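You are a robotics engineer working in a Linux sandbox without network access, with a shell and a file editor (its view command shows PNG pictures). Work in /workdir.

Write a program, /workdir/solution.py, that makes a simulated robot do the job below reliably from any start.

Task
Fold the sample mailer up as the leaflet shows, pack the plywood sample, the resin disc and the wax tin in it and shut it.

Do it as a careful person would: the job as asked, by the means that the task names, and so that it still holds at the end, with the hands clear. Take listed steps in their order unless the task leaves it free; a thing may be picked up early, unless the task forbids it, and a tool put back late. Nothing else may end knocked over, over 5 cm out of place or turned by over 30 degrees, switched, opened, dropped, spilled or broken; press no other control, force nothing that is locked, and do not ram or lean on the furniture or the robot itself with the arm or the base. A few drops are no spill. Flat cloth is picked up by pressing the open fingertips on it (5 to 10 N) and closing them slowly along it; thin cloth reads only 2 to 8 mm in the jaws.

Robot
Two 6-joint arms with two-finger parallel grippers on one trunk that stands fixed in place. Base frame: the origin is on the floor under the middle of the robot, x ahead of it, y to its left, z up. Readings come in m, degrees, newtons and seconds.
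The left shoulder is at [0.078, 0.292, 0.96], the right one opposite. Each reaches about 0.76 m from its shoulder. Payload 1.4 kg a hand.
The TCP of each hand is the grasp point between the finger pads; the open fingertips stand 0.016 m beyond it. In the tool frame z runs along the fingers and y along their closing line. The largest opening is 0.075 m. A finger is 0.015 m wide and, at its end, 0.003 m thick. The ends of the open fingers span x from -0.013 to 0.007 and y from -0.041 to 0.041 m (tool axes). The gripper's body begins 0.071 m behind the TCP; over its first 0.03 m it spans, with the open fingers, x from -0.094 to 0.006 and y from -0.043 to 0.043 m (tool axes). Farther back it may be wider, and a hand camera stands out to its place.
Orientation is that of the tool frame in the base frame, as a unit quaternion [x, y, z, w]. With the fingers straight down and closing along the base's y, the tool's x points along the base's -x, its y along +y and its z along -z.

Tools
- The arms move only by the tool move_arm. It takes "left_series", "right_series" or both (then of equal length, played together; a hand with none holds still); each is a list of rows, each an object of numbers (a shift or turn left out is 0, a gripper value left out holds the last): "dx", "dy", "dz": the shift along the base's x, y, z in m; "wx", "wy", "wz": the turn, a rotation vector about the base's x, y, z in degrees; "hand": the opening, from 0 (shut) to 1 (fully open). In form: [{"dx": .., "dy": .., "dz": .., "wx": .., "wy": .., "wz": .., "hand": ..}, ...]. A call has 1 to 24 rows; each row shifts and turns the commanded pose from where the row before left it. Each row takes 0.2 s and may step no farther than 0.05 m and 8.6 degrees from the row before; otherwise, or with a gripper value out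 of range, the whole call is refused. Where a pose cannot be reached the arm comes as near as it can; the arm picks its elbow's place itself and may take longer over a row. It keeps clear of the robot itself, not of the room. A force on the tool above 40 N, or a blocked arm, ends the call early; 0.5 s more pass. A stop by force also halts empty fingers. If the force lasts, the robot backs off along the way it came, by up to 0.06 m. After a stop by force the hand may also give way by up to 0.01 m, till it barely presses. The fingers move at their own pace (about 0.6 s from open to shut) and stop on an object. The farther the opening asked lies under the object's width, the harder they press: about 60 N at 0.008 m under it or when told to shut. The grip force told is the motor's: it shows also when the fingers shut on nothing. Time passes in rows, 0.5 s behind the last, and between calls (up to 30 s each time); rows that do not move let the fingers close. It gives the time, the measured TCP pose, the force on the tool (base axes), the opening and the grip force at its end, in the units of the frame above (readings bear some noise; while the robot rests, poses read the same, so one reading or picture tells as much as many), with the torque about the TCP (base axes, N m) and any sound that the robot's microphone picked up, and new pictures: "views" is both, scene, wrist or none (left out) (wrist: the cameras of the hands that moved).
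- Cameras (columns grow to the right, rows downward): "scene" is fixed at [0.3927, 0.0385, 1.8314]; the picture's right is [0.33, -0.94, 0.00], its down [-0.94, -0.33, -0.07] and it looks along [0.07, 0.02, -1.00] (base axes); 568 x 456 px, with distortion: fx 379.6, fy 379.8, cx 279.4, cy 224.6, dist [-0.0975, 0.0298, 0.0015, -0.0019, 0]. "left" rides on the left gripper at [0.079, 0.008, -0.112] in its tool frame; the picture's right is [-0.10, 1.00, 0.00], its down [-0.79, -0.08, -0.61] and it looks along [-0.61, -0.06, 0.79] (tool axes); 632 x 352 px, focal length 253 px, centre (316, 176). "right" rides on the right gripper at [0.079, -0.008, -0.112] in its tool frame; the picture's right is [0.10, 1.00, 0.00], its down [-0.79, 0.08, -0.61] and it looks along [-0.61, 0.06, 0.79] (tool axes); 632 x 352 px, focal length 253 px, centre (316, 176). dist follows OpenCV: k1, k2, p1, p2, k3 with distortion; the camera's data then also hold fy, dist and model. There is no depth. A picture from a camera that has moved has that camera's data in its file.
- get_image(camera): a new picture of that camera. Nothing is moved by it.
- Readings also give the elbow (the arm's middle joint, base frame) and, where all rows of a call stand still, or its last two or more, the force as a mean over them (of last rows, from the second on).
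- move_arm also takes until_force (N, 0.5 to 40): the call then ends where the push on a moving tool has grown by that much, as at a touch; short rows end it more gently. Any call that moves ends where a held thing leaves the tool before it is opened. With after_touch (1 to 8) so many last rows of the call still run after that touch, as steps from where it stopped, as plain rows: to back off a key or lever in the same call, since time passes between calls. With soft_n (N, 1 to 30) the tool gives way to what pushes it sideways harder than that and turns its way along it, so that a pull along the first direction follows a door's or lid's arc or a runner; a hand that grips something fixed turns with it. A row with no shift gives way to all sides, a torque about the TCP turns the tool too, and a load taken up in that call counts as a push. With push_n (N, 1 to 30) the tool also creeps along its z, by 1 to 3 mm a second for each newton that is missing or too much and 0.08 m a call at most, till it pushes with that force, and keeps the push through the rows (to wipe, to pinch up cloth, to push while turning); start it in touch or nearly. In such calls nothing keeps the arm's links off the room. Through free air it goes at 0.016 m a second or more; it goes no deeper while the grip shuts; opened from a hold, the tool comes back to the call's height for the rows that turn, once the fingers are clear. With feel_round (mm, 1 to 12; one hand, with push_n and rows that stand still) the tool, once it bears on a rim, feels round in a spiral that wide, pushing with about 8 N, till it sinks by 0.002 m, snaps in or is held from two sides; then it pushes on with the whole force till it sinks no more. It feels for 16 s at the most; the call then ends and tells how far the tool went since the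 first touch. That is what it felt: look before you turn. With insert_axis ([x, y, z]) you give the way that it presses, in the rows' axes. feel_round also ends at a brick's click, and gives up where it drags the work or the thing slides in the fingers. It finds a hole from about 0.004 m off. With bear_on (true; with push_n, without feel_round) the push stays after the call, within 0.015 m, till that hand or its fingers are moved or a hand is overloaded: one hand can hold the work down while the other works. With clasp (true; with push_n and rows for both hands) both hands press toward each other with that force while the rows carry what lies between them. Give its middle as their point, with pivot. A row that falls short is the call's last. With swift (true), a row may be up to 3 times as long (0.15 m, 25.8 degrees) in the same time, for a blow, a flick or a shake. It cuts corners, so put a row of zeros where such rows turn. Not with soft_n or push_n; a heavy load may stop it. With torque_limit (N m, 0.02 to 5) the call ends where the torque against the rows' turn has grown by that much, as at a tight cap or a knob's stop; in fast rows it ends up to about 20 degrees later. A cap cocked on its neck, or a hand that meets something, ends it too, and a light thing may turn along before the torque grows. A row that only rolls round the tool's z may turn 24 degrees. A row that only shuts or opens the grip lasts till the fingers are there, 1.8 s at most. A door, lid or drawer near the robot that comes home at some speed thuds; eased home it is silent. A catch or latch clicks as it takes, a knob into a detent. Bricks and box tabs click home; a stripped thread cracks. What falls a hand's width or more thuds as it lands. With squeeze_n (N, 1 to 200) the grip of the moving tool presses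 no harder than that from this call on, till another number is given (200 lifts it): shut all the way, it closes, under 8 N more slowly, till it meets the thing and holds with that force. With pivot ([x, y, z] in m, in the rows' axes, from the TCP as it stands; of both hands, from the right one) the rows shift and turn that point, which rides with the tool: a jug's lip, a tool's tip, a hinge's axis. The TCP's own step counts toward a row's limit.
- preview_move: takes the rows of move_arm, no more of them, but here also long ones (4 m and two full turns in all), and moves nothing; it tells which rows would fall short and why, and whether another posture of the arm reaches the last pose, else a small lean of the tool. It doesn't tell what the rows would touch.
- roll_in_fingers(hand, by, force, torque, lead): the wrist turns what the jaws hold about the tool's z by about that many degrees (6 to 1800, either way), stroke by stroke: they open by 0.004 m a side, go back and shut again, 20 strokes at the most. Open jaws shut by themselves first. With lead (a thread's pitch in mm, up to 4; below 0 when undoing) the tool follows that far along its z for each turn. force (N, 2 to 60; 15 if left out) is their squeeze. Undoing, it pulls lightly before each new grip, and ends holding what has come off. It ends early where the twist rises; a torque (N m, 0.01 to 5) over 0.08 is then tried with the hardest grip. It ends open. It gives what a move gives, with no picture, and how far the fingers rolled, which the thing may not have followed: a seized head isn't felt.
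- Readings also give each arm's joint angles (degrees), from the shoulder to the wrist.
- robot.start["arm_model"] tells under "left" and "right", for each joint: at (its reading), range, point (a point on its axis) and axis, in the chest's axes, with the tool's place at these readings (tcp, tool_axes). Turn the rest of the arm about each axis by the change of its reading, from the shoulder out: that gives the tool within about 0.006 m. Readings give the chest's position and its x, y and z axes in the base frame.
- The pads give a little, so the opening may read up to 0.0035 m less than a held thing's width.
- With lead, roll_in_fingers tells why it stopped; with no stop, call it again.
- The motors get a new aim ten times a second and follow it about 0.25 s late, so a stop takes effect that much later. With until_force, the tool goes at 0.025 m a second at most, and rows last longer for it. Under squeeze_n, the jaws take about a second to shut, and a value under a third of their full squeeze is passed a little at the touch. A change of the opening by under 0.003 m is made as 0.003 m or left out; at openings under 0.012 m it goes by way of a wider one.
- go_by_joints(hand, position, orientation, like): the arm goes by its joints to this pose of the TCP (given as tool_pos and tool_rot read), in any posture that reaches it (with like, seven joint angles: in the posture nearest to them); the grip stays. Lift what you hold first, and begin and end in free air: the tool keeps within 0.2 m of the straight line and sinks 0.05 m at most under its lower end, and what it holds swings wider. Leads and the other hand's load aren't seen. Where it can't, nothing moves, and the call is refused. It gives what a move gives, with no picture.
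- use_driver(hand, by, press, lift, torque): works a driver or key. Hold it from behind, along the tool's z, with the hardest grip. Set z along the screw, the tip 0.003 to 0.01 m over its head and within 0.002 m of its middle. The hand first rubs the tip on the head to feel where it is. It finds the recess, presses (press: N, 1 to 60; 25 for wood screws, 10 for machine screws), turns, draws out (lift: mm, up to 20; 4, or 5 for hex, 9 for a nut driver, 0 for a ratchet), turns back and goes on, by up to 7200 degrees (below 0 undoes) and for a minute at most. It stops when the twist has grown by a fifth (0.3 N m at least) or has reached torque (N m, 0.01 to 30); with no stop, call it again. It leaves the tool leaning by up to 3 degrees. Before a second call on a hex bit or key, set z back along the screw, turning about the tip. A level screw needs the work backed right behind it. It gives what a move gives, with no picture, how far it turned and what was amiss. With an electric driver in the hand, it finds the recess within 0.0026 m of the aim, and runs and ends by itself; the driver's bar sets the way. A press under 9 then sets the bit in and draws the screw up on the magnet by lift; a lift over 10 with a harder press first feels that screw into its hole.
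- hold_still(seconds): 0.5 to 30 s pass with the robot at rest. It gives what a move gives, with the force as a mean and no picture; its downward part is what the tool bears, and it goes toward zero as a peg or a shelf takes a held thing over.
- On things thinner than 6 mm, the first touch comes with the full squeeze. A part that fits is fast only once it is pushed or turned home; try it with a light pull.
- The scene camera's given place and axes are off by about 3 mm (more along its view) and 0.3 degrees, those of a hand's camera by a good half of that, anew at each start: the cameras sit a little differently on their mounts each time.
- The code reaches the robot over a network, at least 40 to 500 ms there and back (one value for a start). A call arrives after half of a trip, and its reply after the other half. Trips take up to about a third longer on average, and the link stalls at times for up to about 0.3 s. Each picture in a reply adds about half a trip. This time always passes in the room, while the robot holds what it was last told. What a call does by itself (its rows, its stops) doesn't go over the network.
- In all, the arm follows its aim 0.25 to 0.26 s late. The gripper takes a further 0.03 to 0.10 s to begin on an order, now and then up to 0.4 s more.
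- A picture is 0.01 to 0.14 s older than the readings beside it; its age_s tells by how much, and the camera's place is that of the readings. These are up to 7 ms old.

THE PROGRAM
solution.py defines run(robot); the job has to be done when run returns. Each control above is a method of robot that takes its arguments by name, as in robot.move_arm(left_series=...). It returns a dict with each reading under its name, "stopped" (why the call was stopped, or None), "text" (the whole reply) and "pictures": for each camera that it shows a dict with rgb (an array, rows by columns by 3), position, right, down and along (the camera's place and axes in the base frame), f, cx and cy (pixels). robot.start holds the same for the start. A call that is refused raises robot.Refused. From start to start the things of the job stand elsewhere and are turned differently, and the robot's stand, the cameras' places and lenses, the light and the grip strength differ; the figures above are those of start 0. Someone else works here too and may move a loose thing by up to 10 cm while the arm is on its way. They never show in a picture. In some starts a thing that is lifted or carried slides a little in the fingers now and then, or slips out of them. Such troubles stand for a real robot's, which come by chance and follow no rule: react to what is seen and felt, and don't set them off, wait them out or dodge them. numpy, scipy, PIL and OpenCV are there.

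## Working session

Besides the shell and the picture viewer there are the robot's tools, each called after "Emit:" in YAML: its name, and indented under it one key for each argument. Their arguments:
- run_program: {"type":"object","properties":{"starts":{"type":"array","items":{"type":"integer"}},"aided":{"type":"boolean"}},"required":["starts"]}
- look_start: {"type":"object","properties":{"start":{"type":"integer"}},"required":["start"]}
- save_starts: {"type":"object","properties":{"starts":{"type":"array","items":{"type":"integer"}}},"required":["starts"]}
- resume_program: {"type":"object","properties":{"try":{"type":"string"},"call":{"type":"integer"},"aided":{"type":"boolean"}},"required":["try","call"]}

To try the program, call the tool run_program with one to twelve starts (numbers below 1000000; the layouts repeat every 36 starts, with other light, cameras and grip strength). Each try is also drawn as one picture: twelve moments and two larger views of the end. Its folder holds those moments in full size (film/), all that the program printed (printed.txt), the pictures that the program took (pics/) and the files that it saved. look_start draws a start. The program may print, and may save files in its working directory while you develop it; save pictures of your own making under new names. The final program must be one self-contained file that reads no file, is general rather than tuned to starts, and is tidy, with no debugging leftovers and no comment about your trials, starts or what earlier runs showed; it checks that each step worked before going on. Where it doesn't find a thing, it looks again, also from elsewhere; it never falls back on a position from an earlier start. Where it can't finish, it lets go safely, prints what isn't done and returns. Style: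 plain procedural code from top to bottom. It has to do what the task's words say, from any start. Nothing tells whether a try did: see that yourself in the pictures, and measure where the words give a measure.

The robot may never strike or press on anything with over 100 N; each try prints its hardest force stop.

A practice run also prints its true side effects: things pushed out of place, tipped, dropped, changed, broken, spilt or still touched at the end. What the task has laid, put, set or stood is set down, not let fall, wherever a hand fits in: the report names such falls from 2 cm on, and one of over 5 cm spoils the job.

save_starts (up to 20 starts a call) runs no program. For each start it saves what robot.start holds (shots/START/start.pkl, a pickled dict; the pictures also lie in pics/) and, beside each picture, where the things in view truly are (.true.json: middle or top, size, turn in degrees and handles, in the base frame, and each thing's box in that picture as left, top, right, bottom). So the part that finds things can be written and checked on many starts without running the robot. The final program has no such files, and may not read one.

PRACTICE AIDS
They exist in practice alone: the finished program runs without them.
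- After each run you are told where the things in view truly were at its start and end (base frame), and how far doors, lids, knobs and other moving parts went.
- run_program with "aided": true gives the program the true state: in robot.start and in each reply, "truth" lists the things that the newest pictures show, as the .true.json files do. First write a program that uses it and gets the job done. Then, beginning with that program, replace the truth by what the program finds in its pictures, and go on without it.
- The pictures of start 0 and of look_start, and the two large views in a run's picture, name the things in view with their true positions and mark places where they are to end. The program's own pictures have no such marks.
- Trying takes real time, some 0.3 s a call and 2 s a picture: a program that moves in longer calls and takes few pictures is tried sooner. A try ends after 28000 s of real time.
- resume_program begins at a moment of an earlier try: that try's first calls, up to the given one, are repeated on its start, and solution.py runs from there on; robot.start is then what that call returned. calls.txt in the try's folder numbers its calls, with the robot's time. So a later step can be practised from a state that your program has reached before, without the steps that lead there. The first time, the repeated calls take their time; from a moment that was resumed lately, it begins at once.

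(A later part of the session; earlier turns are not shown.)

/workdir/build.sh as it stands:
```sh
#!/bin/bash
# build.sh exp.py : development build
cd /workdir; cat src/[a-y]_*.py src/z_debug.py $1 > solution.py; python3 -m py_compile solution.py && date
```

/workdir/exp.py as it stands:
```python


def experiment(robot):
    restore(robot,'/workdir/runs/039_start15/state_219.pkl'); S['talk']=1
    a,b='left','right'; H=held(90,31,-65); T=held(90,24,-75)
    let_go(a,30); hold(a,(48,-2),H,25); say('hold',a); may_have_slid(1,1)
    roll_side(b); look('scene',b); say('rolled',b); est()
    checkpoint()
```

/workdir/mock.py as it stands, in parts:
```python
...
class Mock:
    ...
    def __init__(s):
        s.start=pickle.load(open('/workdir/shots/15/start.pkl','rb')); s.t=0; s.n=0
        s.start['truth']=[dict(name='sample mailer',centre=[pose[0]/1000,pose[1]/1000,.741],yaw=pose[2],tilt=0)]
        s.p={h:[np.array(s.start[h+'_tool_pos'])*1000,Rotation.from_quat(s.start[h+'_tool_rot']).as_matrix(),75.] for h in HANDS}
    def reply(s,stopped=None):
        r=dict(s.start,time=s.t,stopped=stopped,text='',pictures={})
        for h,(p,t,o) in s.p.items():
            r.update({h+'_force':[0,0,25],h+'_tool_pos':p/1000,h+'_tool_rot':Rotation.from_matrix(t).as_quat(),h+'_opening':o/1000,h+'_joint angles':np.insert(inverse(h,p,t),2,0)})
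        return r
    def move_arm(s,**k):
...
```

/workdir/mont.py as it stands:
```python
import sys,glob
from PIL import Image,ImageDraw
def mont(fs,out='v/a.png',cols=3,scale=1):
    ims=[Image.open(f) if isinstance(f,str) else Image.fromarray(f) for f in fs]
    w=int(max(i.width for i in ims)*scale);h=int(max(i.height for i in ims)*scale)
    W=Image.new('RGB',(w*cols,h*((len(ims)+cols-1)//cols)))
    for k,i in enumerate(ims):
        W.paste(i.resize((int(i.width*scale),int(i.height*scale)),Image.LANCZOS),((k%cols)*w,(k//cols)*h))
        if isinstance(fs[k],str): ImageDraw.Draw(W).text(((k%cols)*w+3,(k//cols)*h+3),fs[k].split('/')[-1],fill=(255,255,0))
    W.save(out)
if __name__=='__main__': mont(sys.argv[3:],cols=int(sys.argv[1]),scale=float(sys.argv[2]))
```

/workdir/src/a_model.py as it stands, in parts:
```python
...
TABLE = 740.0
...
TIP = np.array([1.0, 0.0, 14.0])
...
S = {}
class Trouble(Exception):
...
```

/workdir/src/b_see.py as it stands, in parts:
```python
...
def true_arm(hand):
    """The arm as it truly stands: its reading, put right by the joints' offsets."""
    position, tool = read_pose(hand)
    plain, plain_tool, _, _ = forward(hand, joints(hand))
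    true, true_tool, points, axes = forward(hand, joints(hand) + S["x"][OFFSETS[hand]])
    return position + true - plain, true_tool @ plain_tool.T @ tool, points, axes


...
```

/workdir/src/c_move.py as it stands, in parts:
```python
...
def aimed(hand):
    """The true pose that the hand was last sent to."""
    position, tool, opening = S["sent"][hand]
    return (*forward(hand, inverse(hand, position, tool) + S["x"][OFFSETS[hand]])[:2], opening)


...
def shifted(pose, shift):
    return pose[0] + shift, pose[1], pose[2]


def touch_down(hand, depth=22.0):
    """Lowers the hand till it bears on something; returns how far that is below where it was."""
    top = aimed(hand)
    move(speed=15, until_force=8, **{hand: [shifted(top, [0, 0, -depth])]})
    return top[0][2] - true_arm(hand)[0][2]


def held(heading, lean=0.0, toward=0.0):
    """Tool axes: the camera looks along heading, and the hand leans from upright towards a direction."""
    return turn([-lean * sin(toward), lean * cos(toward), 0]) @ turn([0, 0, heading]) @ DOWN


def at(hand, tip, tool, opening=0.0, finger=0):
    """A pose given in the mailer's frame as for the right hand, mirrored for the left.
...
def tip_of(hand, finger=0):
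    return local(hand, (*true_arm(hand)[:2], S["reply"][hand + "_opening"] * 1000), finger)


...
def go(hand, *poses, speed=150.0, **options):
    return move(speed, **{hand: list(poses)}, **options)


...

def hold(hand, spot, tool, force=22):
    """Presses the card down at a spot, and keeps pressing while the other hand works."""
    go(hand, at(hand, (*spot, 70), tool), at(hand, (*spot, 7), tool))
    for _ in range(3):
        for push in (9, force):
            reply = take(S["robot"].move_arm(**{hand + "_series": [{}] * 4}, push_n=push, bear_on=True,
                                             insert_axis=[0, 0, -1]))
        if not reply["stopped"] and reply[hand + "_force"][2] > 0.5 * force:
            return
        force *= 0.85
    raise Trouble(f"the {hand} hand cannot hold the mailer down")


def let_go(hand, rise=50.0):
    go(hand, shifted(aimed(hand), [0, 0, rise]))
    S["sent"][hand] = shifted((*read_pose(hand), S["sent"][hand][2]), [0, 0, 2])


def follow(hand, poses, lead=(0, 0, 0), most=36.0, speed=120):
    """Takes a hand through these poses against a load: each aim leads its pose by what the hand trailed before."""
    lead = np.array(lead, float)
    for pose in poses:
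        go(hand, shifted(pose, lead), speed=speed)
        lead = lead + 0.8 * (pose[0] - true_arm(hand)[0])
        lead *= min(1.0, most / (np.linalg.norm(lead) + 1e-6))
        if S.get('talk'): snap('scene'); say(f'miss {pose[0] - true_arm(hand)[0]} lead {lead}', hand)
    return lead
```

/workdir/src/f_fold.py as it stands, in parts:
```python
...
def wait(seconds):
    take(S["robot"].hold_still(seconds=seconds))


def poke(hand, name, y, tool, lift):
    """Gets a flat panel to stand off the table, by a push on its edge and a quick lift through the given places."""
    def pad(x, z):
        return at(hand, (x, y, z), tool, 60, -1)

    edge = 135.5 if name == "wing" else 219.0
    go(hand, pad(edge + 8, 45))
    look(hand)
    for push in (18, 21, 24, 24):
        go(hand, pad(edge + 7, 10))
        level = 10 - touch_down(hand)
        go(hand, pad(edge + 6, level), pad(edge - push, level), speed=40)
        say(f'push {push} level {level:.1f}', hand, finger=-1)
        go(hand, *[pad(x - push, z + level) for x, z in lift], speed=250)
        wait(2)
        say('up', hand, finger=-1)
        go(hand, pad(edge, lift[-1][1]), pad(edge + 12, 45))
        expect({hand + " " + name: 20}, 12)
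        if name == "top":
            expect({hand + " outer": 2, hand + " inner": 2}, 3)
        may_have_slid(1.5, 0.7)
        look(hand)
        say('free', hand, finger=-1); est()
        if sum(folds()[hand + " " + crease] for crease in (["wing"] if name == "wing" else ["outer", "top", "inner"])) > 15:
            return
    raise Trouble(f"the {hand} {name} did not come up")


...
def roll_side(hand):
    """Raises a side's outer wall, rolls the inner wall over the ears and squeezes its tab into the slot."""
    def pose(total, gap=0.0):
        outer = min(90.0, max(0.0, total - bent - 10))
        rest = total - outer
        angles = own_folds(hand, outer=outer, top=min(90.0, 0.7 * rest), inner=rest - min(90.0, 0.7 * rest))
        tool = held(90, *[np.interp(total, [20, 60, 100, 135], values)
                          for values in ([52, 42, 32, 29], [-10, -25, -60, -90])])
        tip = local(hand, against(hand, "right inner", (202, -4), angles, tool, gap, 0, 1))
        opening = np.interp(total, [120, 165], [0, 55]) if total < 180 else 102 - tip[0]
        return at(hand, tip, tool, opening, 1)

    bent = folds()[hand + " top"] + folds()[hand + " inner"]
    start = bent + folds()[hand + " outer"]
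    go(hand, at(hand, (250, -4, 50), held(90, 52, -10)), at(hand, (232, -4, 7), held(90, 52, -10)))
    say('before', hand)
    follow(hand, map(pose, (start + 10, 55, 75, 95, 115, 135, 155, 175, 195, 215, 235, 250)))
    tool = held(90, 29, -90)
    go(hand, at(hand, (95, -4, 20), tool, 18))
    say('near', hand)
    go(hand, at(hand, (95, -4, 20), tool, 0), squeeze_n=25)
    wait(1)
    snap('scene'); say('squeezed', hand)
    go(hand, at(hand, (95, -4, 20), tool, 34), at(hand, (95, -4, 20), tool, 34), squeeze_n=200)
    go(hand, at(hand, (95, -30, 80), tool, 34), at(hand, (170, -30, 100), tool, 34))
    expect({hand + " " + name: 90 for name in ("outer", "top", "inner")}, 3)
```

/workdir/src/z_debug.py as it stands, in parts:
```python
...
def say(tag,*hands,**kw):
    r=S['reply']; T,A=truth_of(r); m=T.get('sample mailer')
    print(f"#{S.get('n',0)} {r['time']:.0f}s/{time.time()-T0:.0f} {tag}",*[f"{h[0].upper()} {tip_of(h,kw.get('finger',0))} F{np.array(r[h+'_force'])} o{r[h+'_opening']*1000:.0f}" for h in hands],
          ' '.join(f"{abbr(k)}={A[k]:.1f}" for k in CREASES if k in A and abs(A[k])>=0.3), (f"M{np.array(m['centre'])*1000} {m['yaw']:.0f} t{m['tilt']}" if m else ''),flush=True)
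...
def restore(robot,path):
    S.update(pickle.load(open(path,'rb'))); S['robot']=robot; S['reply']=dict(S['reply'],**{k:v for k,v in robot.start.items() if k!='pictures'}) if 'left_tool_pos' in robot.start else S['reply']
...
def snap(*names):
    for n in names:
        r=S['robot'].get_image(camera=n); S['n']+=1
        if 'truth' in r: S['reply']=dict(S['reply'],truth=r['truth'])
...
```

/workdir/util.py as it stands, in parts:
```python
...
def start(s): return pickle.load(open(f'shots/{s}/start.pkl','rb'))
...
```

Emit:
resume_program:
  try: "039_start15"
  call: 219
  aided: true

```text
start 15: the program ran to its end; ended at 322 s after 39 calls; force stops 6, the hardest at 74 N; side effects: none; picture: runs/040_start15/film.png
truly, at the start (base frame, m): sample mailer middle [0.393, 0.075, 0.741], turned -89.0 degrees; plywood sample middle [0.452, -0.227, 0.749], turned -45.0 degrees; sample mailer inside top [0.397, 0.075, 0.743], turned -89.0 degrees; resin disc middle [0.531, -0.104, 0.748], turned 92.0 degrees; wax tin middle [0.273, 0.337, 0.749], turned 83.0 degrees; sample mailer right front ear middle [0.32, -0.041, 0.741], turned to -0.0 degrees (shut 90.0, open 0.0); sample mailer left front ear middle [0.318, 0.189, 0.741], turned to -0.0 degrees (shut 90.0, open 0.0); sample mailer left outer wall middle [0.392, 0.202, 0.741], turned to -0.0 degrees (shut 90.0, open 0.0); sample mailer right outer wall middle [0.394, -0.053, 0.741], turned to -0.0 degrees (shut 90.0, open 0.0); sample mailer right wall top middle [0.395, -0.085, 0.741], turned to -0.0 degrees (shut 90.0, open 0.0); sample mailer left wall top middle [0.392, 0.235, 0.741], turned to -0.0 degrees (shut 90.0, open 0.0); sample mailer right inner wall middle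 [0.395, -0.116, 0.741], turned to -0.0 degrees (shut 90.0, open 0.0); sample mailer front wall middle [0.318, 0.074, 0.741], turned to 0.0 degrees (shut 90.0, open 0.0); sample mailer left inner wall middle [0.391, 0.266, 0.741], turned to -0.0 degrees (shut 90.0, open 0.0); sample mailer left back ear middle [0.466, 0.191, 0.741], turned to 0.0 degrees (shut 90.0, open 0.0); sample mailer back wall middle [0.469, 0.076, 0.741], turned to -0.0 degrees (shut 90.0, open 0.0)
truly, at the end (base frame, m): sample mailer middle [0.393, 0.081, 0.741], turned -94.0 degrees; plywood sample middle [0.452, -0.227, 0.749], turned -45.0 degrees; sample mailer inside top [0.397, 0.081, 0.743], turned -94.0 degrees; resin disc middle [0.531, -0.104, 0.748], turned 92.0 degrees; wax tin middle [0.273, 0.337, 0.749], turned 83.0 degrees; sample mailer left front ear middle [0.368, 0.179, 0.772], turned to 85.5 degrees (shut 90.0, open 0.0); sample mailer left back ear middle [0.431, 0.176, 0.773], turned to 82.8 degrees (shut 90.0, open 0.0); sample mailer right inner wall middle [0.385, -0.032, 0.813], turned to 35.6 degrees (shut 90.0, open 0.0); sample mailer right wall top middle [0.384, -0.053, 0.79], turned to 48.4 degrees (shut 90.0, open 0.0); sample mailer left outer wall middle [0.401, 0.208, 0.742], turned to 0.7 degrees (shut 90.0, open 0.0); sample mailer front wall middle [0.342, 0.084, 0.77], turned to 81.0 degrees (shut 90.0, open 0.0); sample mailer back wall middle [0.445, 0.078, 0.77], turned to 77.9 degrees (shut 90.0, open 0.0); sample mailer right outer wall middle [0.385, -0.035, 0.764], turned to 51.4 degrees (shut 90.0, open 0.0); sample mailer right front ear middle [0.356, -0.012, 0.772], turned to 88.9 degrees (shut 90.0, open 0.0); sample mailer right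 lid wing middle [0.453, -0.031, 0.842], turned to 0.1 degrees (shut 90.0, open 0.0); sample mailer left lid wing middle [0.458, 0.183, 0.844], turned to 26.7 degrees (shut 90.0, open 0.0)
truly, parts that move: sample mailer right front ear turns from 90 (shut) to 0 (open) degrees: -0 at the start, -0 to 95.4 on the way, 88.9 at the end; sample mailer left front ear turns from 90 (shut) to 0 (open) degrees: -0 at the start, -0 to 87.7 on the way, 85.5 at the end; sample mailer left outer wall turns from 90 (shut) to 0 (open) degrees: -0 at the start, -0 to 0.7 on the way, 0.7 at the end; sample mailer right outer wall turns from 90 (shut) to 0 (open) degrees: -0 at the start, -0 to 91.1 on the way, 51.4 at the end; sample mailer right wall top turns from 90 (shut) to 0 (open) degrees: -0 at the start, -0 to 85.4 on the way, 48.4 at the end; sample mailer left wall top turns from 90 (shut) to 0 (open) degrees: -0 at the start, -0 to -0 on the way, 0 at the end; sample mailer right inner wall turns from 90 (shut) to 0 (open) degrees: -0 at the start, -0 to 71.4 on the way, 35.6 at the end; sample mailer front wall turns from 90 (shut) to 0 (open) degrees: 0 at the start, 0 to 82.8 on the way, 81 at the end
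] o55 front=81.3 back=79.0 LFE=87.6 LBE=83.0 RFE=92.7 RBE=89.7 RO=90.2 RT=69.7 RI=16.3 M[398.  88. 741.] -90 t0
#244 309s/175 miss [-1.7  1.2 -6.5] lead [-5.3  0.2 -9.3] R [78.8 -2.  61.8] F[-3.5  1.  16.8] o49 front=81.3 back=79.0 LFE=87.6 LBE=83.0 RFE=92.7 RBE=89.3 RO=88.7 RT=80.2 RI=15.5 M[398.  88. 741.] -90 t0
   !! 245 ['stopped in row 1 (right hand): the force on the tool passed its limit at 46 N (the readings are from after the stop); the commanded pose is now the measured one']
#246 310s/181 miss [ -1.4   0.8 -21.7] lead [ -6.5   0.8 -26.6] R [80.9 -1.8 62.4] F[-2.3 -0.1 10.5] o45 front=81.3 back=79.0 LFE=87.6 LBE=83.0 RFE=92.7 RBE=89.2 RO=88.5 RT=82.1 RI=15.5 M[398.  88. 741.] -90 t0
   !! 247 ['stopped in row 3 (right hand): the force on the tool passed its limit at 73 N (the readings are from after the stop); the commanded pose is now the measured one']
#248 312s/187 miss [ -0.7  -1.5 -30.4] lead [ -4.9  -0.3 -35.7] R [83.3 -2.1 60.2] F[-8.  -0.5 10.5] o36 front=81.2 back=79.1 LFE=87.6 LBE=83.0 RFE=93.1 RBE=94.4 RO=90.0 RT=81.6 RI=17.2 M[398.  88. 741.] -90 t0
   !! 249 ['stopped in row 3 (right hand): the force on the tool passed its limit at 62 N (the readings are from after the stop); the commanded pose is now the measured one']
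#250 313s/193 miss [ -2.3  -1.5 -38.1] lead [ -3.7  -0.8 -35.8] R [88.2 -0.6 62.2] F[-3.2 -1.9 10.3] o27 front=81.1 back=79.3 LFE=87.6 LBE=83.0 RFE=93.0 RBE=96.1 RO=90.3 RT=81.5 RI=19.9 M[399.  88. 741.] -90 t0
   !! 251 ['stopped in row 2 (right hand): the force on the tool passed its limit at 74 N (the readings are from after the stop); the commanded pose is now the measured one']
#251 315s/195 near R [93.7  1.5 62.5] F[-3.9 -3.6  9. ] o18 front=81.0 back=79.3 LFE=87.6 LBE=83.0 RFE=94.2 RBE=93.3 RO=88.5 RT=85.4 RI=22.5 M[400.  89. 741.] -90 t0
   !! 252 ['stopped in row 2 (right hand): the force on the tool passed its limit at 43 N (the readings are from after the stop); the commanded pose is now the measured one']
#254 318s/204 squeezed R [93.7  3.  63.7] F[-3.3 -1.4  8.3] o15 front=81.0 back=79.6 LFE=87.6 LBE=83.0 RFE=94.3 RBE=99.6 RO=90.5 RT=85.0 RI=20.6 M[401.  89. 741.] -89 t0
   pic 258 right 0.51
#258 321s/211 rolled R [173.4 -19.3  93.7] F[3.6 2.7 0.1] o34 front=81.0 back=77.9 LFE=85.5 LBE=82.8 LW=26.7 LO=0.7 RFE=88.9 RO=51.4 RT=48.4 RI=35.6 M[393.  81. 741.] -94 t0
   est  [394.2  91.3 -92.2] front=83~4 back=78~1 lid=3~2 LFE=92~8 LBE=93~8 LW=28~1 RFE=95~8 RBE=94~8 RO=90~3 RT=90~3 RI=90~3
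   checkpoint 258
```

```bash
cd /workdir && python3 - <<'EOF'
s=open('src/c_move.py').read()
old=s[s.index('def follow('):]
new='''def follow(hand, poses, lead=(0, 0, 0), speed=120):
    """Takes a hand through these poses against a load: each aim leads its pose by what the hand trailed before.

    Returns False, at once, where the hand is blocked."""
    lead = np.array(lead, float)
    for pose in poses:
        arrived = go(hand, shifted(pose, lead), speed=speed)
        miss = pose[0] - true_arm(hand)[0]
        if S.get('talk'): snap('scene'); say(f'miss {miss} lead {lead}', hand)
        if not arrived or miss[2] < -7:
            return False
        lead = np.clip(lead + 0.8 * miss, [-28, -28, -7], [28, 28, 10])
    return True
'''
s=s.replace(old,new); open('src/c_move.py','w').write(s)
s=open('src/f_fold.py').read()
s=s.replace("opening = np.interp(total, [120, 165], [0, 55]) if total < 180 else 102 - tip[0]",
 "opening = np.interp(total, [115, 160], [0, 1]) * (np.interp(total, [205, 235], [116, 104]) - tip[0])")
s=s.replace("    follow(hand, map(pose, (start + 10, 55, 75, 95, 115, 135, 155, 175, 195, 215, 235, 250)))","    if not follow(hand, map(pose, (start + 10, 55, 80, 105, 130, 150, 170, 187, 203, 220, 237, 252))):\n        raise Trouble('blocked')")
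open('src/f_fold.py','w').write(s)
EOF
./build.sh exp.py && python3 mock.py -p | grep -v "'r right inner/finger': [01]}"
```

```text
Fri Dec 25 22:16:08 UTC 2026
  WARN ['experiment:852', 'roll_side:784'] {'r right front ear/finger': -1}
mock ok, sim time 29
```

Emit:
resume_program:
  try: "039_start15"
  call: 219
  aided: true

```text
start 15: the program crashed; ended at 297 s after 8 calls; force stops 3, the hardest at 43 N; side effects: sample box is still touched; picture: runs/041_start15/film.png
truly, at the start (base frame, m): sample mailer middle [0.393, 0.075, 0.741], turned -89.0 degrees; plywood sample middle [0.452, -0.227, 0.749], turned -45.0 degrees; sample mailer inside top [0.397, 0.075, 0.743], turned -89.0 degrees; resin disc middle [0.531, -0.104, 0.748], turned 92.0 degrees; wax tin middle [0.273, 0.337, 0.749], turned 83.0 degrees; sample mailer right front ear middle [0.32, -0.041, 0.741], turned to -0.0 degrees (shut 90.0, open 0.0); sample mailer left front ear middle [0.318, 0.189, 0.741], turned to -0.0 degrees (shut 90.0, open 0.0); sample mailer left outer wall middle [0.392, 0.202, 0.741], turned to -0.0 degrees (shut 90.0, open 0.0); sample mailer right outer wall middle [0.394, -0.053, 0.741], turned to -0.0 degrees (shut 90.0, open 0.0); sample mailer right wall top middle [0.395, -0.085, 0.741], turned to -0.0 degrees (shut 90.0, open 0.0); sample mailer left wall top middle [0.392, 0.235, 0.741], turned to -0.0 degrees (shut 90.0, open 0.0); sample mailer right inner wall middle [0.395, -0.116, 0.741], turned to -0.0 degrees (shut 90.0, open 0.0); sample mailer front wall middle [0.318, 0.074, 0.741], turned to 0.0 degrees (shut 90.0, open 0.0); sample mailer left inner wall middle [0.391, 0.266, 0.741], turned to -0.0 degrees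 (shut 90.0, open 0.0); sample mailer left back ear middle [0.466, 0.191, 0.741], turned to 0.0 degrees (shut 90.0, open 0.0); sample mailer back wall middle [0.469, 0.076, 0.741], turned to -0.0 degrees (shut 90.0, open 0.0)
truly, at the end (base frame, m): sample mailer middle [0.397, 0.089, 0.741], turned -90.0 degrees; plywood sample middle [0.452, -0.227, 0.749], turned -45.0 degrees; sample mailer inside top [0.401, 0.089, 0.743], turned -90.0 degrees; resin disc middle [0.531, -0.104, 0.748], turned 92.0 degrees; wax tin middle [0.273, 0.337, 0.749], turned 83.0 degrees; sample mailer left front ear middle [0.367, 0.185, 0.772], turned to 87.6 degrees (shut 90.0, open 0.0); sample mailer left back ear middle [0.43, 0.186, 0.772], turned to 83.0 degrees (shut 90.0, open 0.0); sample mailer right inner wall middle [0.396, -0.102, 0.75], turned to 3.3 degrees (shut 90.0, open 0.0); sample mailer front wall middle [0.346, 0.089, 0.77], turned to 81.4 degrees (shut 90.0, open 0.0); sample mailer left outer wall middle [0.398, 0.216, 0.742], turned to 0.2 degrees (shut 90.0, open 0.0); sample mailer right wall top middle [0.396, -0.071, 0.742], turned to 11.5 degrees (shut 90.0, open 0.0); sample mailer back wall middle [0.449, 0.088, 0.77], turned to 79.0 degrees (shut 90.0, open 0.0); sample mailer right outer wall middle [0.396, -0.039, 0.742], turned to 0.1 degrees (shut 90.0, open 0.0); sample mailer left wall top middle [0.398, 0.249, 0.742], turned to 0.0 degrees (shut 90.0, open 0.0); sample mailer right front ear middle [0.366, -0.005, 0.772], turned to 92.7 degrees (shut 90.0, open 0.0); sample mailer left lid wing middle [0.453, 0.194, 0.844], turned to 26.7 degrees (shut 90.0, open 0.0)
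truly, parts that move: sample mailer right front ear turns from 90 (shut) to 0 (open) degrees: -0 at the start, -0 to 92.7 on the way, 92.7 at the end; sample mailer left front ear turns from 90 (shut) to 0 (open) degrees: -0 at the start, -0 to 87.6 on the way, 87.6 at the end; sample mailer left outer wall turns from 90 (shut) to 0 (open) degrees: -0 at the start, -0 to 0.2 on the way, 0.2 at the end; sample mailer right outer wall turns from 90 (shut) to 0 (open) degrees: -0 at the start, -0 to 0.1 on the way, 0.1 at the end; sample mailer right wall top turns from 90 (shut) to 0 (open) degrees: -0 at the start, -0 to 11.5 on the way, 11.5 at the end; sample mailer left wall top turns from 90 (shut) to 0 (open) degrees: -0 at the start, -0 to -0 on the way, 0 at the end; sample mailer right inner wall turns from 90 (shut) to 0 (open) degrees: -0 at the start, -0 to 3.3 on the way, 3.3 at the end; sample mailer front wall turns from 90 (shut) to 0 (open) degrees: 0 at the start, 0 to 81.4 on the way, 81.4 at the end
   !! 223 ['stopped in row 3 (left hand): the force on the tool passed its limit at 43 N (the readings are from after the stop); the commanded pose is now the measured one']
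   !! 225 ['stopped in row 3 (left hand): the force on the tool passed its limit at 42 N (the readings are from after the stop); the commanded pose is now the measured one']
   !! 227 ['stopped in row 3 (left hand): the force on the tool passed its limit at 41 N (the readings are from after the stop); the commanded pose is now the measured one']
Traceback (most recent call last):
  File "solution.py", line 838, in run
    try: experiment(robot)
         ~~~~~~~~~~^^^^^^^
  File "solution.py", line 851, in experiment
    let_go(a,30); hold(a,(48,-2),H,25); say('hold',a); may_have_slid(1,1)
                  ~~~~^^^^^^^^^^^^^^^^
  File "solution.py", line 617, in hold
    raise Trouble(f"the {hand} hand cannot hold the mailer down")
<run_path>.Trouble: the left hand cannot hold the mailer down
```

```bash
cd /workdir && cat > d8.py <<'EOF'
import pickle,sys,numpy as np
np.set_printoptions(precision=1,suppress=True,linewidth=200)
run,hand,a,b=sys.argv[1],sys.argv[2],int(sys.argv[3]),int(sys.argv[4])
for n,sent,r,x in pickle.load(open(f'runs/{run}/moves.pkl','rb')):
    if a<=n<=b: print(n,round(r['time'],1),np.array(r[hand+'_tool_pos'])*1000,sent[hand][0],np.array(r[hand+'_force']),[l[:200] for l in r['text'].split('\n') if l and not l.startswith(('left_','right_','time','chest','stops so')) and 'joints allow' not in l])
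EOF
python3 d8.py 041_start15 left 220 230; python3 d8.py 040_start15 left 220 226; python3 d8.py 039_start15 left 193 195
```

```text
220 286.1 [384.  139.7 785.3] [384.2 136.9 790.8] [ 2.3 -0.9 -3.3] []
221 287.8 [386.3 139.3 761.9] [386.7 141.2 761.4] [-7.8  4.4 12. ] []
222 289.3 [386.3 139.5 762.1] [386.7 141.2 761.4] [-4.5  2.7  6.1] []
223 290.8 [386.  139.2 761.5] [386.7 141.2 761.4] [-2.7  3.4  9.6] ['stopped in row 3 (left hand): the force on the tool passed its limit at 43 N (the readings are from after the stop); the commanded pose is now the measured one']
224 292.3 [386.  139.  762.8] [386.7 141.2 761.4] [ 2.7 -0.5 -0.2] []
225 293.9 [385.3 139.1 761.6] [386.7 141.2 761.4] [2.1 0.6 6.2] ['stopped in row 3 (left hand): the force on the tool passed its limit at 42 N (the readings are from after the stop); the commanded pose is now the measured one']
226 295.5 [385.  139.6 762.5] [386.7 141.2 761.4] [ 0.9 -0.3 -0.6] []
227 297.1 [384.7 139.3 761.7] [386.7 141.2 761.4] [1.3 0.8 4.8] ['stopped in row 3 (left hand): the force on the tool passed its limit at 41 N (the readings are from after the stop); the commanded pose is now the measured one']
220 286.1 [384.2 139.7 785. ] [384.2 136.9 790.8] [ 1.  -2.2 -2.8] []
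221 288.0 [386.9 139.9 761.7] [386.7 141.2 761.4] [-6.7  3.5  9.8] []
222 289.5 [387. 139. 762.] [386.7 141.2 761.4] [-2.9  2.4  7.5] []
223 290.7 [386.5 138.8 761.5] [386.7 141.2 761.4] [-4.6  1.6  9.3] ['stopped in row 3 (left hand): the force on the tool passed its limit at 42 N (the readings are from after the stop); the commanded pose is now the measured one']
224 292.2 [386.5 139.1 761.4] [386.7 141.2 761.4] [-4.8  3.6 11.4] []
225 293.7 [386.4 138.9 761.2] [386.7 141.2 761.4] [-3.6  4.5 14.2] []
226 296.0 [386.7 139.2 760.2] [386.7 141.2 761.4] [-6.7  7.8 26.3] []
193 247.2 [383.2 137.  764.6] [383.6 136.1 762.4] [-2.2  1.1  1.8] []
194 248.8 [383.4 137.  762.9] [383.6 136.1 762.4] [-0.7  0.9  6.8] []
195 250.3 [382.9 137.4 760.9] [383.6 136.1 762.4] [-9.9  4.9 27. ] []
```

```bash
cd /workdir && python3 - <<'EOF'
s=open('src/c_move.py').read()
old=s[s.index('def touch_down('):s.index('def held(')]
new='''def press(hand, force, stiffness=6.0):
    """Lowers a hand in small steps till it bears on something with this force."""
    top = aimed(hand)
    depth = 0.0
    while depth < 26:
        missing = force - S["reply"][hand + "_force"][2]
        if missing < 2 and true_arm(hand)[0][2] > top[0][2] - depth + 0.8:
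            return
        depth += np.clip(missing / stiffness, 1.0, 3.5)
        if not go(hand, shifted(top, [0, 0, -depth]), speed=40):
            break
    raise Trouble(f"the {hand} hand finds nothing firm to press on")


'''
s=s.replace(old,new)
old=s[s.index('def hold('):s.index('def let_go(')]
new='''def hold(hand, spot, tool, force=22):
    """Presses the card down at a spot, and keeps pressing while the other hand works."""
    go(hand, at(hand, (*spot, 70), tool), at(hand, (*spot, 6), tool))
    press(hand, force)


'''
s=s.replace(old,new)
old=s[s.index('def let_go('):s.index('def follow(')]
new='''def let_go(hand, rise=50.0):
    go(hand, shifted(aimed(hand), [0, 0, rise]))


'''
s=s.replace(old,new)
open('src/c_move.py','w').write(s)
s=open('src/f_fold.py').read()
s=s.replace('''        go(hand, pad(edge + 7, 10))
        level = 10 - touch_down(hand)
''','''        go(hand, pad(edge + 7, 5))
        press(hand, 10, 4)
        level = tip_of(hand, -1)[2]
''')
open('src/f_fold.py','w').write(s)
s=open('mock.py').read()
s=s.replace("h+'_force':[0,0,25],","h+'_force':[0,0,s.f[h]],").replace("s.t=0; s.n=0","s.t=0; s.n=0; s.f=dict(left=0,right=0)")
s=s.replace("""        for h,(p,t,o) in s.p.items():
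""","""        for h,(p,t,o) in s.p.items():
            low=min((p+t@(TIP+[0,f*o/2,0]))[2] for f in(1,-1))-TABLE; s.f[h]=max(0,2-low)*5; p=p+[0,0,max(0,2-low)]
""")
open('mock.py','w').write(s)
EOF
sed -i "s/let_go(a,30); hold(a,(48,-2),H,25)/let_go(a,30); S['sent'][a]=shifted((*read_pose(a),0),[0,0,2]); hold(a,(48,-2),H,25)/" exp.py
./build.sh exp.py && python3 mock.py -p | grep -v "'r right inner/finger': [01]}"
```

```text
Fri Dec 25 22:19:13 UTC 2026
  WARN ['hold:617', 'press:517'] {'l left front ear/body': 3, 'l left wing/body': 3}
  WARN ['experiment:852', 'roll_side:784'] {'r right front ear/finger': -1}
mock ok, sim time 28
```

Emit:
resume_program:
  try: "039_start15"
  call: 219
  aided: true

```text
start 15: the program ran to its end; ended at 320 s after 36 calls; force stops 0; side effects: sample box is still touched; picture: runs/042_start15/film.png
truly, at the start (base frame, m): sample mailer middle [0.393, 0.075, 0.741], turned -89.0 degrees; plywood sample middle [0.452, -0.227, 0.749], turned -45.0 degrees; sample mailer inside top [0.397, 0.075, 0.743], turned -89.0 degrees; resin disc middle [0.531, -0.104, 0.748], turned 92.0 degrees; wax tin middle [0.273, 0.337, 0.749], turned 83.0 degrees; sample mailer right front ear middle [0.32, -0.041, 0.741], turned to -0.0 degrees (shut 90.0, open 0.0); sample mailer left front ear middle [0.318, 0.189, 0.741], turned to -0.0 degrees (shut 90.0, open 0.0); sample mailer left outer wall middle [0.392, 0.202, 0.741], turned to -0.0 degrees (shut 90.0, open 0.0); sample mailer right outer wall middle [0.394, -0.053, 0.741], turned to -0.0 degrees (shut 90.0, open 0.0); sample mailer right wall top middle [0.395, -0.085, 0.741], turned to -0.0 degrees (shut 90.0, open 0.0); sample mailer left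 wall top middle [0.392, 0.235, 0.741], turned to -0.0 degrees (shut 90.0, open 0.0); sample mailer right inner wall middle [0.395, -0.116, 0.741], turned to -0.0 degrees (shut 90.0, open 0.0); sample mailer front wall middle [0.318, 0.074, 0.741], turned to 0.0 degrees (shut 90.0, open 0.0); sample mailer left inner wall middle [0.391, 0.266, 0.741], turned to -0.0 degrees (shut 90.0, open 0.0); sample mailer left back ear middle [0.466, 0.191, 0.741], turned to 0.0 degrees (shut 90.0, open 0.0); sample mailer back wall middle [0.469, 0.076, 0.741], turned to -0.0 degrees (shut 90.0, open 0.0)
truly, at the end (base frame, m): sample mailer middle [0.398, 0.087, 0.741], turned -91.0 degrees; plywood sample middle [0.452, -0.227, 0.749], turned -45.0 degrees; sample mailer inside top [0.402, 0.087, 0.743], turned -91.0 degrees; resin disc middle [0.531, -0.104, 0.748], turned 92.0 degrees; wax tin middle [0.273, 0.337, 0.749], turned 83.0 degrees; sample mailer left front ear middle [0.369, 0.183, 0.772], turned to 87.6 degrees (shut 90.0, open 0.0); sample mailer left back ear middle [0.431, 0.184, 0.772], turned to 83.0 degrees (shut 90.0, open 0.0); sample mailer front wall middle [0.347, 0.088, 0.77], turned to 81.1 degrees (shut 90.0, open 0.0); sample mailer left outer wall middle [0.4, 0.215, 0.742], turned to 0.1 degrees (shut 90.0, open 0.0); sample mailer right wall top middle [0.397, -0.047, 0.79], turned to 48.0 degrees (shut 90.0, open 0.0); sample mailer back wall middle [0.45, 0.087, 0.77], turned to 79.2 degrees (shut 90.0, open 0.0); sample mailer right inner wall middle [0.397, -0.02, 0.802], turned to 62.2 degrees (shut 90.0, open 0.0); sample mailer left wall top middle [0.4, 0.247, 0.742], turned to 0.0 degrees (shut 90.0, open 0.0); sample mailer right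 front ear middle [0.366, -0.008, 0.772], turned to 88.7 degrees (shut 90.0, open 0.0); sample mailer right outer wall middle [0.397, -0.029, 0.764], turned to 51.2 degrees (shut 90.0, open 0.0); sample mailer left lid wing middle [0.455, 0.192, 0.844], turned to 26.7 degrees (shut 90.0, open 0.0)
truly, parts that move: sample mailer right front ear turns from 90 (shut) to 0 (open) degrees: -0 at the start, -0 to 94.6 on the way, 88.7 at the end; sample mailer left front ear turns from 90 (shut) to 0 (open) degrees: -0 at the start, -0 to 87.6 on the way, 87.6 at the end; sample mailer left outer wall turns from 90 (shut) to 0 (open) degrees: -0 at the start, -0 to 0.1 on the way, 0.1 at the end; sample mailer right outer wall turns from 90 (shut) to 0 (open) degrees: -0 at the start, -0 to 91 on the way, 51.2 at the end; sample mailer right wall top turns from 90 (shut) to 0 (open) degrees: -0 at the start, -0 to 84.8 on the way, 48 at the end; sample mailer left wall top turns from 90 (shut) to 0 (open) degrees: -0 at the start, -0 to -0 on the way, 0 at the end; sample mailer right inner wall turns from 90 (shut) to 0 (open) degrees: -0 at the start, -0 to 111.5 on the way, 62.2 at the end; sample mailer front wall turns from 90 (shut) to 0 (open) degrees: 0 at the start, 0 to 81.4 on the way, 81.1 at the end
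79.1 LFE=87.6 LBE=83.0 RFE=92.7 RBE=87.4 RO=76.4 RT=22.9 RI=10.2 M[398.  88. 741.] -90 t0
#233 298s/32 miss [-0.5 -0.5 -1.7] lead [-0.1  2.5 -1.1] R [80.4 -3.3 99.9] F[-3.8 -4.8 -0.2] o14 front=81.4 back=79.0 LFE=87.6 LBE=83.0 RFE=92.6 RBE=92.0 RO=90.7 RT=28.9 RI=13.3 M[398.  88. 741.] -90 t0
#235 300s/35 miss [-1.2 -2.7 -1.1] lead [-0.5  2.1 -2.5] R [80.5 -2.8 89.3] F[-2.2 -1.9  2.2] o42 front=81.3 back=79.0 LFE=87.6 LBE=83.0 RFE=94.6 RBE=93.4 RO=91.0 RT=45.3 RI=16.7 M[398.  88. 741.] -90 t0
#237 302s/38 miss [-3.3 -3.  -1.1] lead [-1.4 -0.1 -3.4] R [82.3 -0.6 75.6] F[-0.6  0.9  1.7] o61 front=81.3 back=78.9 LFE=87.6 LBE=83.0 RFE=92.7 RBE=89.6 RO=90.1 RT=64.1 RI=16.3 M[398.  88. 741.] -90 t0
#239 303s/42 miss [-1.8 -1.8 -0.7] lead [-4.  -2.5 -4.3] R [82.4 -2.  62.1] F[-0.2  0.6  2.8] o64 front=81.3 back=78.9 LFE=87.6 LBE=83.0 RFE=92.7 RBE=89.1 RO=88.8 RT=80.1 RI=16.0 M[398.  88. 741.] -90 t0
#241 305s/47 miss [-1.1 -0.4 -0.3] lead [-5.5 -3.9 -4.9] R [84.4 -2.6 49.5] F[0.5 0.  3.8] o61 front=81.2 back=79.1 LFE=87.6 LBE=83.0 RFE=92.7 RBE=89.1 RO=88.6 RT=83.8 RI=28.7 M[398.  88. 741.] -90 t0
#243 307s/54 miss [0.7 1.2 0.4] lead [-6.4 -4.2 -5.1] R [85.6 -4.5 36.7] F[-0.3  0.   2.8] o51 front=81.2 back=79.3 LFE=87.6 LBE=83.0 RFE=90.8 RBE=88.9 RO=88.3 RT=84.8 RI=46.5 M[398.  88. 741.] -90 t0
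#245 308s/61 miss [ 1.5 -0.5  1.2] lead [-5.8 -3.3 -4.8] R [85.1 -5.2 27.2] F[0.3 0.1 2.9] o36 front=81.2 back=79.3 LFE=87.6 LBE=83.0 RFE=89.0 RBE=88.9 RO=88.3 RT=84.8 RI=61.5 M[398.  88. 741.] -90 t0
#247 310s/67 miss [ 0.7  1.4 -0.2] lead [-4.6 -3.7 -3.9] R [91.9 -4.6 23.2] F[-1.9  0.   3.2] o27 front=81.2 back=79.4 LFE=87.6 LBE=83.0 RFE=89.1 RBE=89.0 RO=88.7 RT=80.1 RI=80.2 M[398.  88. 741.] -90 t0
   !! 248 ['stopped in row 1 (right hand): the held thing left the tool; the commanded pose is now the measured one']
#248 312s/74 near R [93.3 -4.5 23.3] F[-1.  -0.7  0.8] o17 front=81.2 back=79.4 LFE=87.6 LBE=83.0 RFE=89.4 RBE=90.5 RO=89.7 RT=76.9 RI=92.0 M[398.  88. 741.] -90 t0
#251 315s/90 squeezed R [97.1 -4.6 22.5] F[-2.  -0.5  8.9] o9 front=81.2 back=79.3 LFE=87.6 LBE=83.0 RFE=89.6 RBE=89.7 RO=90.2 RT=68.5 RI=111.5 M[398.  88. 741.] -90 t0
   pic 255 right 0.61
#255 319s/110 rolled R [167.1 -31.4 100. ] F[ 3.8  1.9 -0.6] o34 front=81.1 back=79.2 LFE=87.6 LBE=83.0 LW=26.7 RFE=88.7 RO=51.2 RT=48.0 RI=62.2 M[398.  87. 741.] -91 t0
   est  [398.4  89.7 -89.7] front=83~4 back=78~1 lid=3~2 LFE=92~8 LBE=93~8 LW=28~1 RFE=95~8 RBE=94~8 RO=90~3 RT=90~3 RI=90~3
   checkpoint 255
```

```bash
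cd /workdir
cat >> src/z_debug.py <<'EOF'
def rewind(robot,run,state,n):
    """state of an earlier checkpoint, with the commands and estimate of call n of that run"""
    restore(robot,f'/workdir/runs/{state}')
    m=[m for m in pickle.load(open(f'/workdir/runs/{run}/moves.pkl','rb')) if m[0]<=n][-1]
    S['sent'],S['x'],S['n']=m[1],m[3],n
    if 'left_tool_pos' not in robot.start or robot.start['time']==0: S['reply']=m[2]
EOF
cat > exp.py <<'EOF'


def experiment(robot):
    rewind(robot,'042_start15','039_start15/state_219.pkl',247); S['talk']=1
    a,b='left','right'; T=held(90,29,-90)
    def P(z,o,y=-4): return at(b,(94.5,y,z),T,o)
    def show(t): snap('scene'); say(t,b)
    for z,o,sq in ((22,0,25),):
        go(b,P(z,o),squeeze_n=sq); go(b,P(z,o),P(z,o),squeeze_n=sq); show('squeezed')
    for z in (19,16,14,12,10):
        go(b,P(z,0)); show(f'down {z}')
        if S['reply'][b+'_force'][2]>28: break
    go(b,P(20,0)); go(b,P(20,14),squeeze_n=200); show('eased')
    go(b,P(44,14),speed=60); go(b,P(44,10)); wait(.5); show('high')
    for z in (41,38,35,32,29):
        go(b,P(z,10)); show(f'down {z}')
        if S['reply'][b+'_force'][2]>28: break
    snap('right')
    go(b,P(32,30),P(32,30)); show('open')
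EOF
./build.sh exp.py
```

```text
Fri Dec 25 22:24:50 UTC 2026
```

Emit:
resume_program:
  try: "042_start15"
  call: 247
  aided: true

```text
start 15: the program ran to its end; ended at 333 s after 33 calls; force stops 0; side effects: sample box is still touched; sample box right inner is still touched; picture: runs/043_start15/film.png
truly, at the start (base frame, m): sample mailer middle [0.393, 0.075, 0.741], turned -89.0 degrees; plywood sample middle [0.452, -0.227, 0.749], turned -45.0 degrees; sample mailer inside top [0.397, 0.075, 0.743], turned -89.0 degrees; resin disc middle [0.531, -0.104, 0.748], turned 92.0 degrees; wax tin middle [0.273, 0.337, 0.749], turned 83.0 degrees; sample mailer right front ear middle [0.32, -0.041, 0.741], turned to -0.0 degrees (shut 90.0, open 0.0); sample mailer left front ear middle [0.318, 0.189, 0.741], turned to -0.0 degrees (shut 90.0, open 0.0); sample mailer left outer wall middle [0.392, 0.202, 0.741], turned to -0.0 degrees (shut 90.0, open 0.0); sample mailer right outer wall middle [0.394, -0.053, 0.741], turned to -0.0 degrees (shut 90.0, open 0.0); sample mailer right wall top middle [0.395, -0.085, 0.741], turned to -0.0 degrees (shut 90.0, open 0.0); sample mailer left wall top middle [0.392, 0.235, 0.741], turned to -0.0 degrees (shut 90.0, open 0.0); sample mailer right inner wall middle [0.395, -0.116, 0.741], turned to -0.0 degrees (shut 90.0, open 0.0); sample mailer front wall middle [0.318, 0.074, 0.741], turned to 0.0 degrees (shut 90.0, open 0.0); sample mailer left inner wall middle [0.391, 0.266, 0.741], turned to -0.0 degrees (shut 90.0, open 0.0); sample mailer left back ear middle [0.466, 0.191, 0.741], turned to 0.0 degrees (shut 90.0, open 0.0); sample mailer back wall middle [0.469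, 0.076, 0.741], turned to -0.0 degrees (shut 90.0, open 0.0)
truly, at the end (base frame, m): sample mailer middle [0.399, 0.087, 0.741], turned -90.0 degrees; plywood sample middle [0.452, -0.227, 0.749], turned -45.0 degrees; resin disc middle [0.531, -0.104, 0.748], turned 92.0 degrees; wax tin middle [0.273, 0.337, 0.749], turned 83.0 degrees; sample mailer right inner wall middle [0.399, 0.006, 0.777], turned to 90.0 degrees (shut 90.0, open 0.0); sample mailer right wall top middle [0.399, -0.01, 0.801], turned to 65.6 degrees (shut 90.0, open 0.0); sample mailer right outer wall middle [0.399, -0.012, 0.771], turned to 88.2 degrees (shut 90.0, open 0.0); sample mailer right front ear middle [0.368, -0.008, 0.772], turned to 89.1 degrees (shut 90.0, open 0.0); sample mailer left front ear middle [0.369, 0.183, 0.772], turned to 87.6 degrees (shut 90.0, open 0.0); sample mailer right back ear middle [0.431, -0.008, 0.772], turned to 88.9 degrees (shut 90.0, open 0.0); sample mailer left back ear middle [0.432, 0.184, 0.772], turned to 83.0 degrees (shut 90.0, open 0.0); sample mailer front wall middle [0.348, 0.088, 0.77], turned to 81.1 degrees (shut 90.0, open 0.0); sample mailer left outer wall middle [0.4, 0.215, 0.742], turned to 0.1 degrees (shut 90.0, open 0.0); sample mailer back wall middle [0.451, 0.087, 0.77], turned to 79.1 degrees (shut 90.0, open 0.0); sample mailer right lid wing middle [0.463, -0.021, 0.842], turned to 0.1 degrees (shut 90.0, open 0.0); sample mailer left wall top middle [0.4, 0.247, 0.742], turned to 0.0 degrees (shut 90.0, open 0.0)
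truly, parts that move: sample mailer right front ear turns from 90 (shut) to 0 (open) degrees: -0 at the start, -0 to 94.6 on the way, 89.1 at the end; sample mailer left front ear turns from 90 (shut) to 0 (open) degrees: -0 at the start, -0 to 87.6 on the way, 87.6 at the end; sample mailer left outer wall turns from 90 (shut) to 0 (open) degrees: -0 at the start, -0 to 0.1 on the way, 0.1 at the end; sample mailer right outer wall turns from 90 (shut) to 0 (open) degrees: -0 at the start, -0 to 91 on the way, 88.2 at the end; sample mailer right wall top turns from 90 (shut) to 0 (open) degrees: -0 at the start, -0 to 84.8 on the way, 65.6 at the end; sample mailer left wall top turns from 90 (shut) to 0 (open) degrees: -0 at the start, -0 to -0 on the way, 0 at the end; sample mailer right inner wall turns from 90 (shut) to 0 (open) degrees: -0 at the start, -0 to 111.2 on the way, 90 at the end; sample mailer front wall turns from 90 (shut) to 0 (open) degrees: 0 at the start, 0 to 81.4 on the way, 81.1 at the end
#250 312s/33 squeezed R [97.2 -4.4 23.4] F[1.2 1.2 4.5] o9 front=81.2 back=79.3 LFE=87.6 LBE=83.0 RFE=89.6 RBE=89.6 RO=90.2 RT=68.9 RI=111.2 M[398.  88. 741.] -90 t0
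#252 314s/35 down 19 R [97.5 -4.1 22.9] F[-4.1 -3.   8.1] o9 front=81.2 back=79.3 LFE=87.6 LBE=83.0 RFE=89.6 RBE=89.6 RO=90.2 RT=68.9 RI=111.2 M[398.  88. 741.] -90 t0
#254 315s/37 down 16 R [97.7 -4.1 22.4] F[-2.1 -0.4 12.8] o9 front=81.2 back=79.3 LFE=87.6 LBE=83.0 RFE=89.6 RBE=89.6 RO=90.2 RT=68.9 RI=111.1 M[399.  88. 741.] -90 t0
#256 316s/40 down 14 R [97.8 -3.9 21.7] F[-4.2 -1.7 15.7] o9 front=81.2 back=79.3 LFE=87.6 LBE=83.0 RFE=89.8 RBE=89.8 RO=90.4 RT=69.1 RI=111.0 M[399.  88. 741.] -90 t0
#258 317s/42 down 12 R [98.  -3.9 21.3] F[-6.  -2.2 19.7] o9 front=81.2 back=79.3 LFE=87.6 LBE=83.0 RFE=89.8 RBE=89.9 RO=90.4 RT=69.3 RI=110.7 M[399.  88. 741.] -90 t0
#260 318s/44 down 10 R [98.3 -3.8 20.9] F[-6.4 -2.7 23.1] o9 front=81.2 back=79.3 LFE=87.6 LBE=83.0 RFE=89.9 RBE=89.9 RO=90.4 RT=69.8 RI=110.2 M[399.  88. 741.] -90 t0
#263 321s/48 eased R [96.7 -3.6 21.8] F[-2.  -2.7  1.4] o14 front=81.2 back=79.3 LFE=87.6 LBE=83.0 RFE=89.3 RBE=89.3 RO=89.6 RT=69.7 RI=106.6 M[399.  88. 741.] -90 t0
#267 325s/54 high R [96.7 -3.5 44.8] F[ 2.   1.9 -1.1] o10 front=81.1 back=79.2 LFE=87.6 LBE=83.0 RFE=90.4 RBE=89.8 RO=90.3 RT=68.7 RI=109.1 M[399.  88. 741.] -90 t0
#269 326s/56 down 41 R [97.5 -3.2 44.1] F[0.3 0.8 3.3] o10 front=81.1 back=79.2 LFE=87.6 LBE=83.0 RFE=90.4 RBE=89.9 RO=90.4 RT=68.8 RI=109.1 M[399.  88. 741.] -90 t0
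#271 327s/58 down 38 R [97.4 -3.  42.8] F[-0.2 -0.2  4.8] o10 front=81.1 back=79.2 LFE=87.6 LBE=83.0 RFE=90.4 RBE=89.9 RO=90.4 RT=68.8 RI=109.1 M[399.  87. 741.] -90 t0
#273 328s/61 down 35 R [96.9 -2.6 39.5] F[-1.7 -2.5  4.6] o10 front=81.1 back=79.2 LFE=87.6 LBE=83.0 RFE=90.4 RBE=89.9 RO=90.4 RT=68.8 RI=109.0 M[399.  87. 741.] -90 t0
#275 329s/63 down 32 R [97.1 -2.1 36.6] F[-1.1 -1.   5.9] o10 front=81.1 back=79.2 LFE=87.6 LBE=83.0 RFE=90.4 RBE=89.9 RO=90.4 RT=68.8 RI=109.6 M[399.  87. 741.] -90 t0
#277 331s/66 down 29 R [97.  -1.5 33.7] F[ 1.4 -0.2  4.8] o10 front=81.1 back=79.2 LFE=87.6 LBE=83.0 RFE=90.4 RBE=90.0 RO=90.4 RT=68.7 RI=109.8 M[399.  87. 741.] -90 t0
#280 332s/69 open R [93.9 -1.2 34.6] F[-0.8  0.   0.6] o30 front=81.1 back=79.1 LFE=87.6 LBE=83.0 RFE=89.1 RBE=88.9 RO=88.2 RT=65.6 RI=90.1 M[399.  87. 741.] -90 t0
```

```bash
cd /workdir && ls runs/043_start15/pics | grep -E "right|left" | tail -3; python3 - <<'EOF'
from PIL import Image
import glob,numpy as np
fs=sorted(glob.glob('/workdir/runs/043_start15/pics/*right.png'))[-1:]+sorted(glob.glob('/workdir/runs/042_start15/pics/*right.png'))[-1:]+sorted(glob.glob('/workdir/runs/039_start15/pics/*right.png'))[-3:-1]
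from mont import mont
mont(fs,cols=2,scale=1.25)
EOF
```

```text
323_right.json
323_right.png
```

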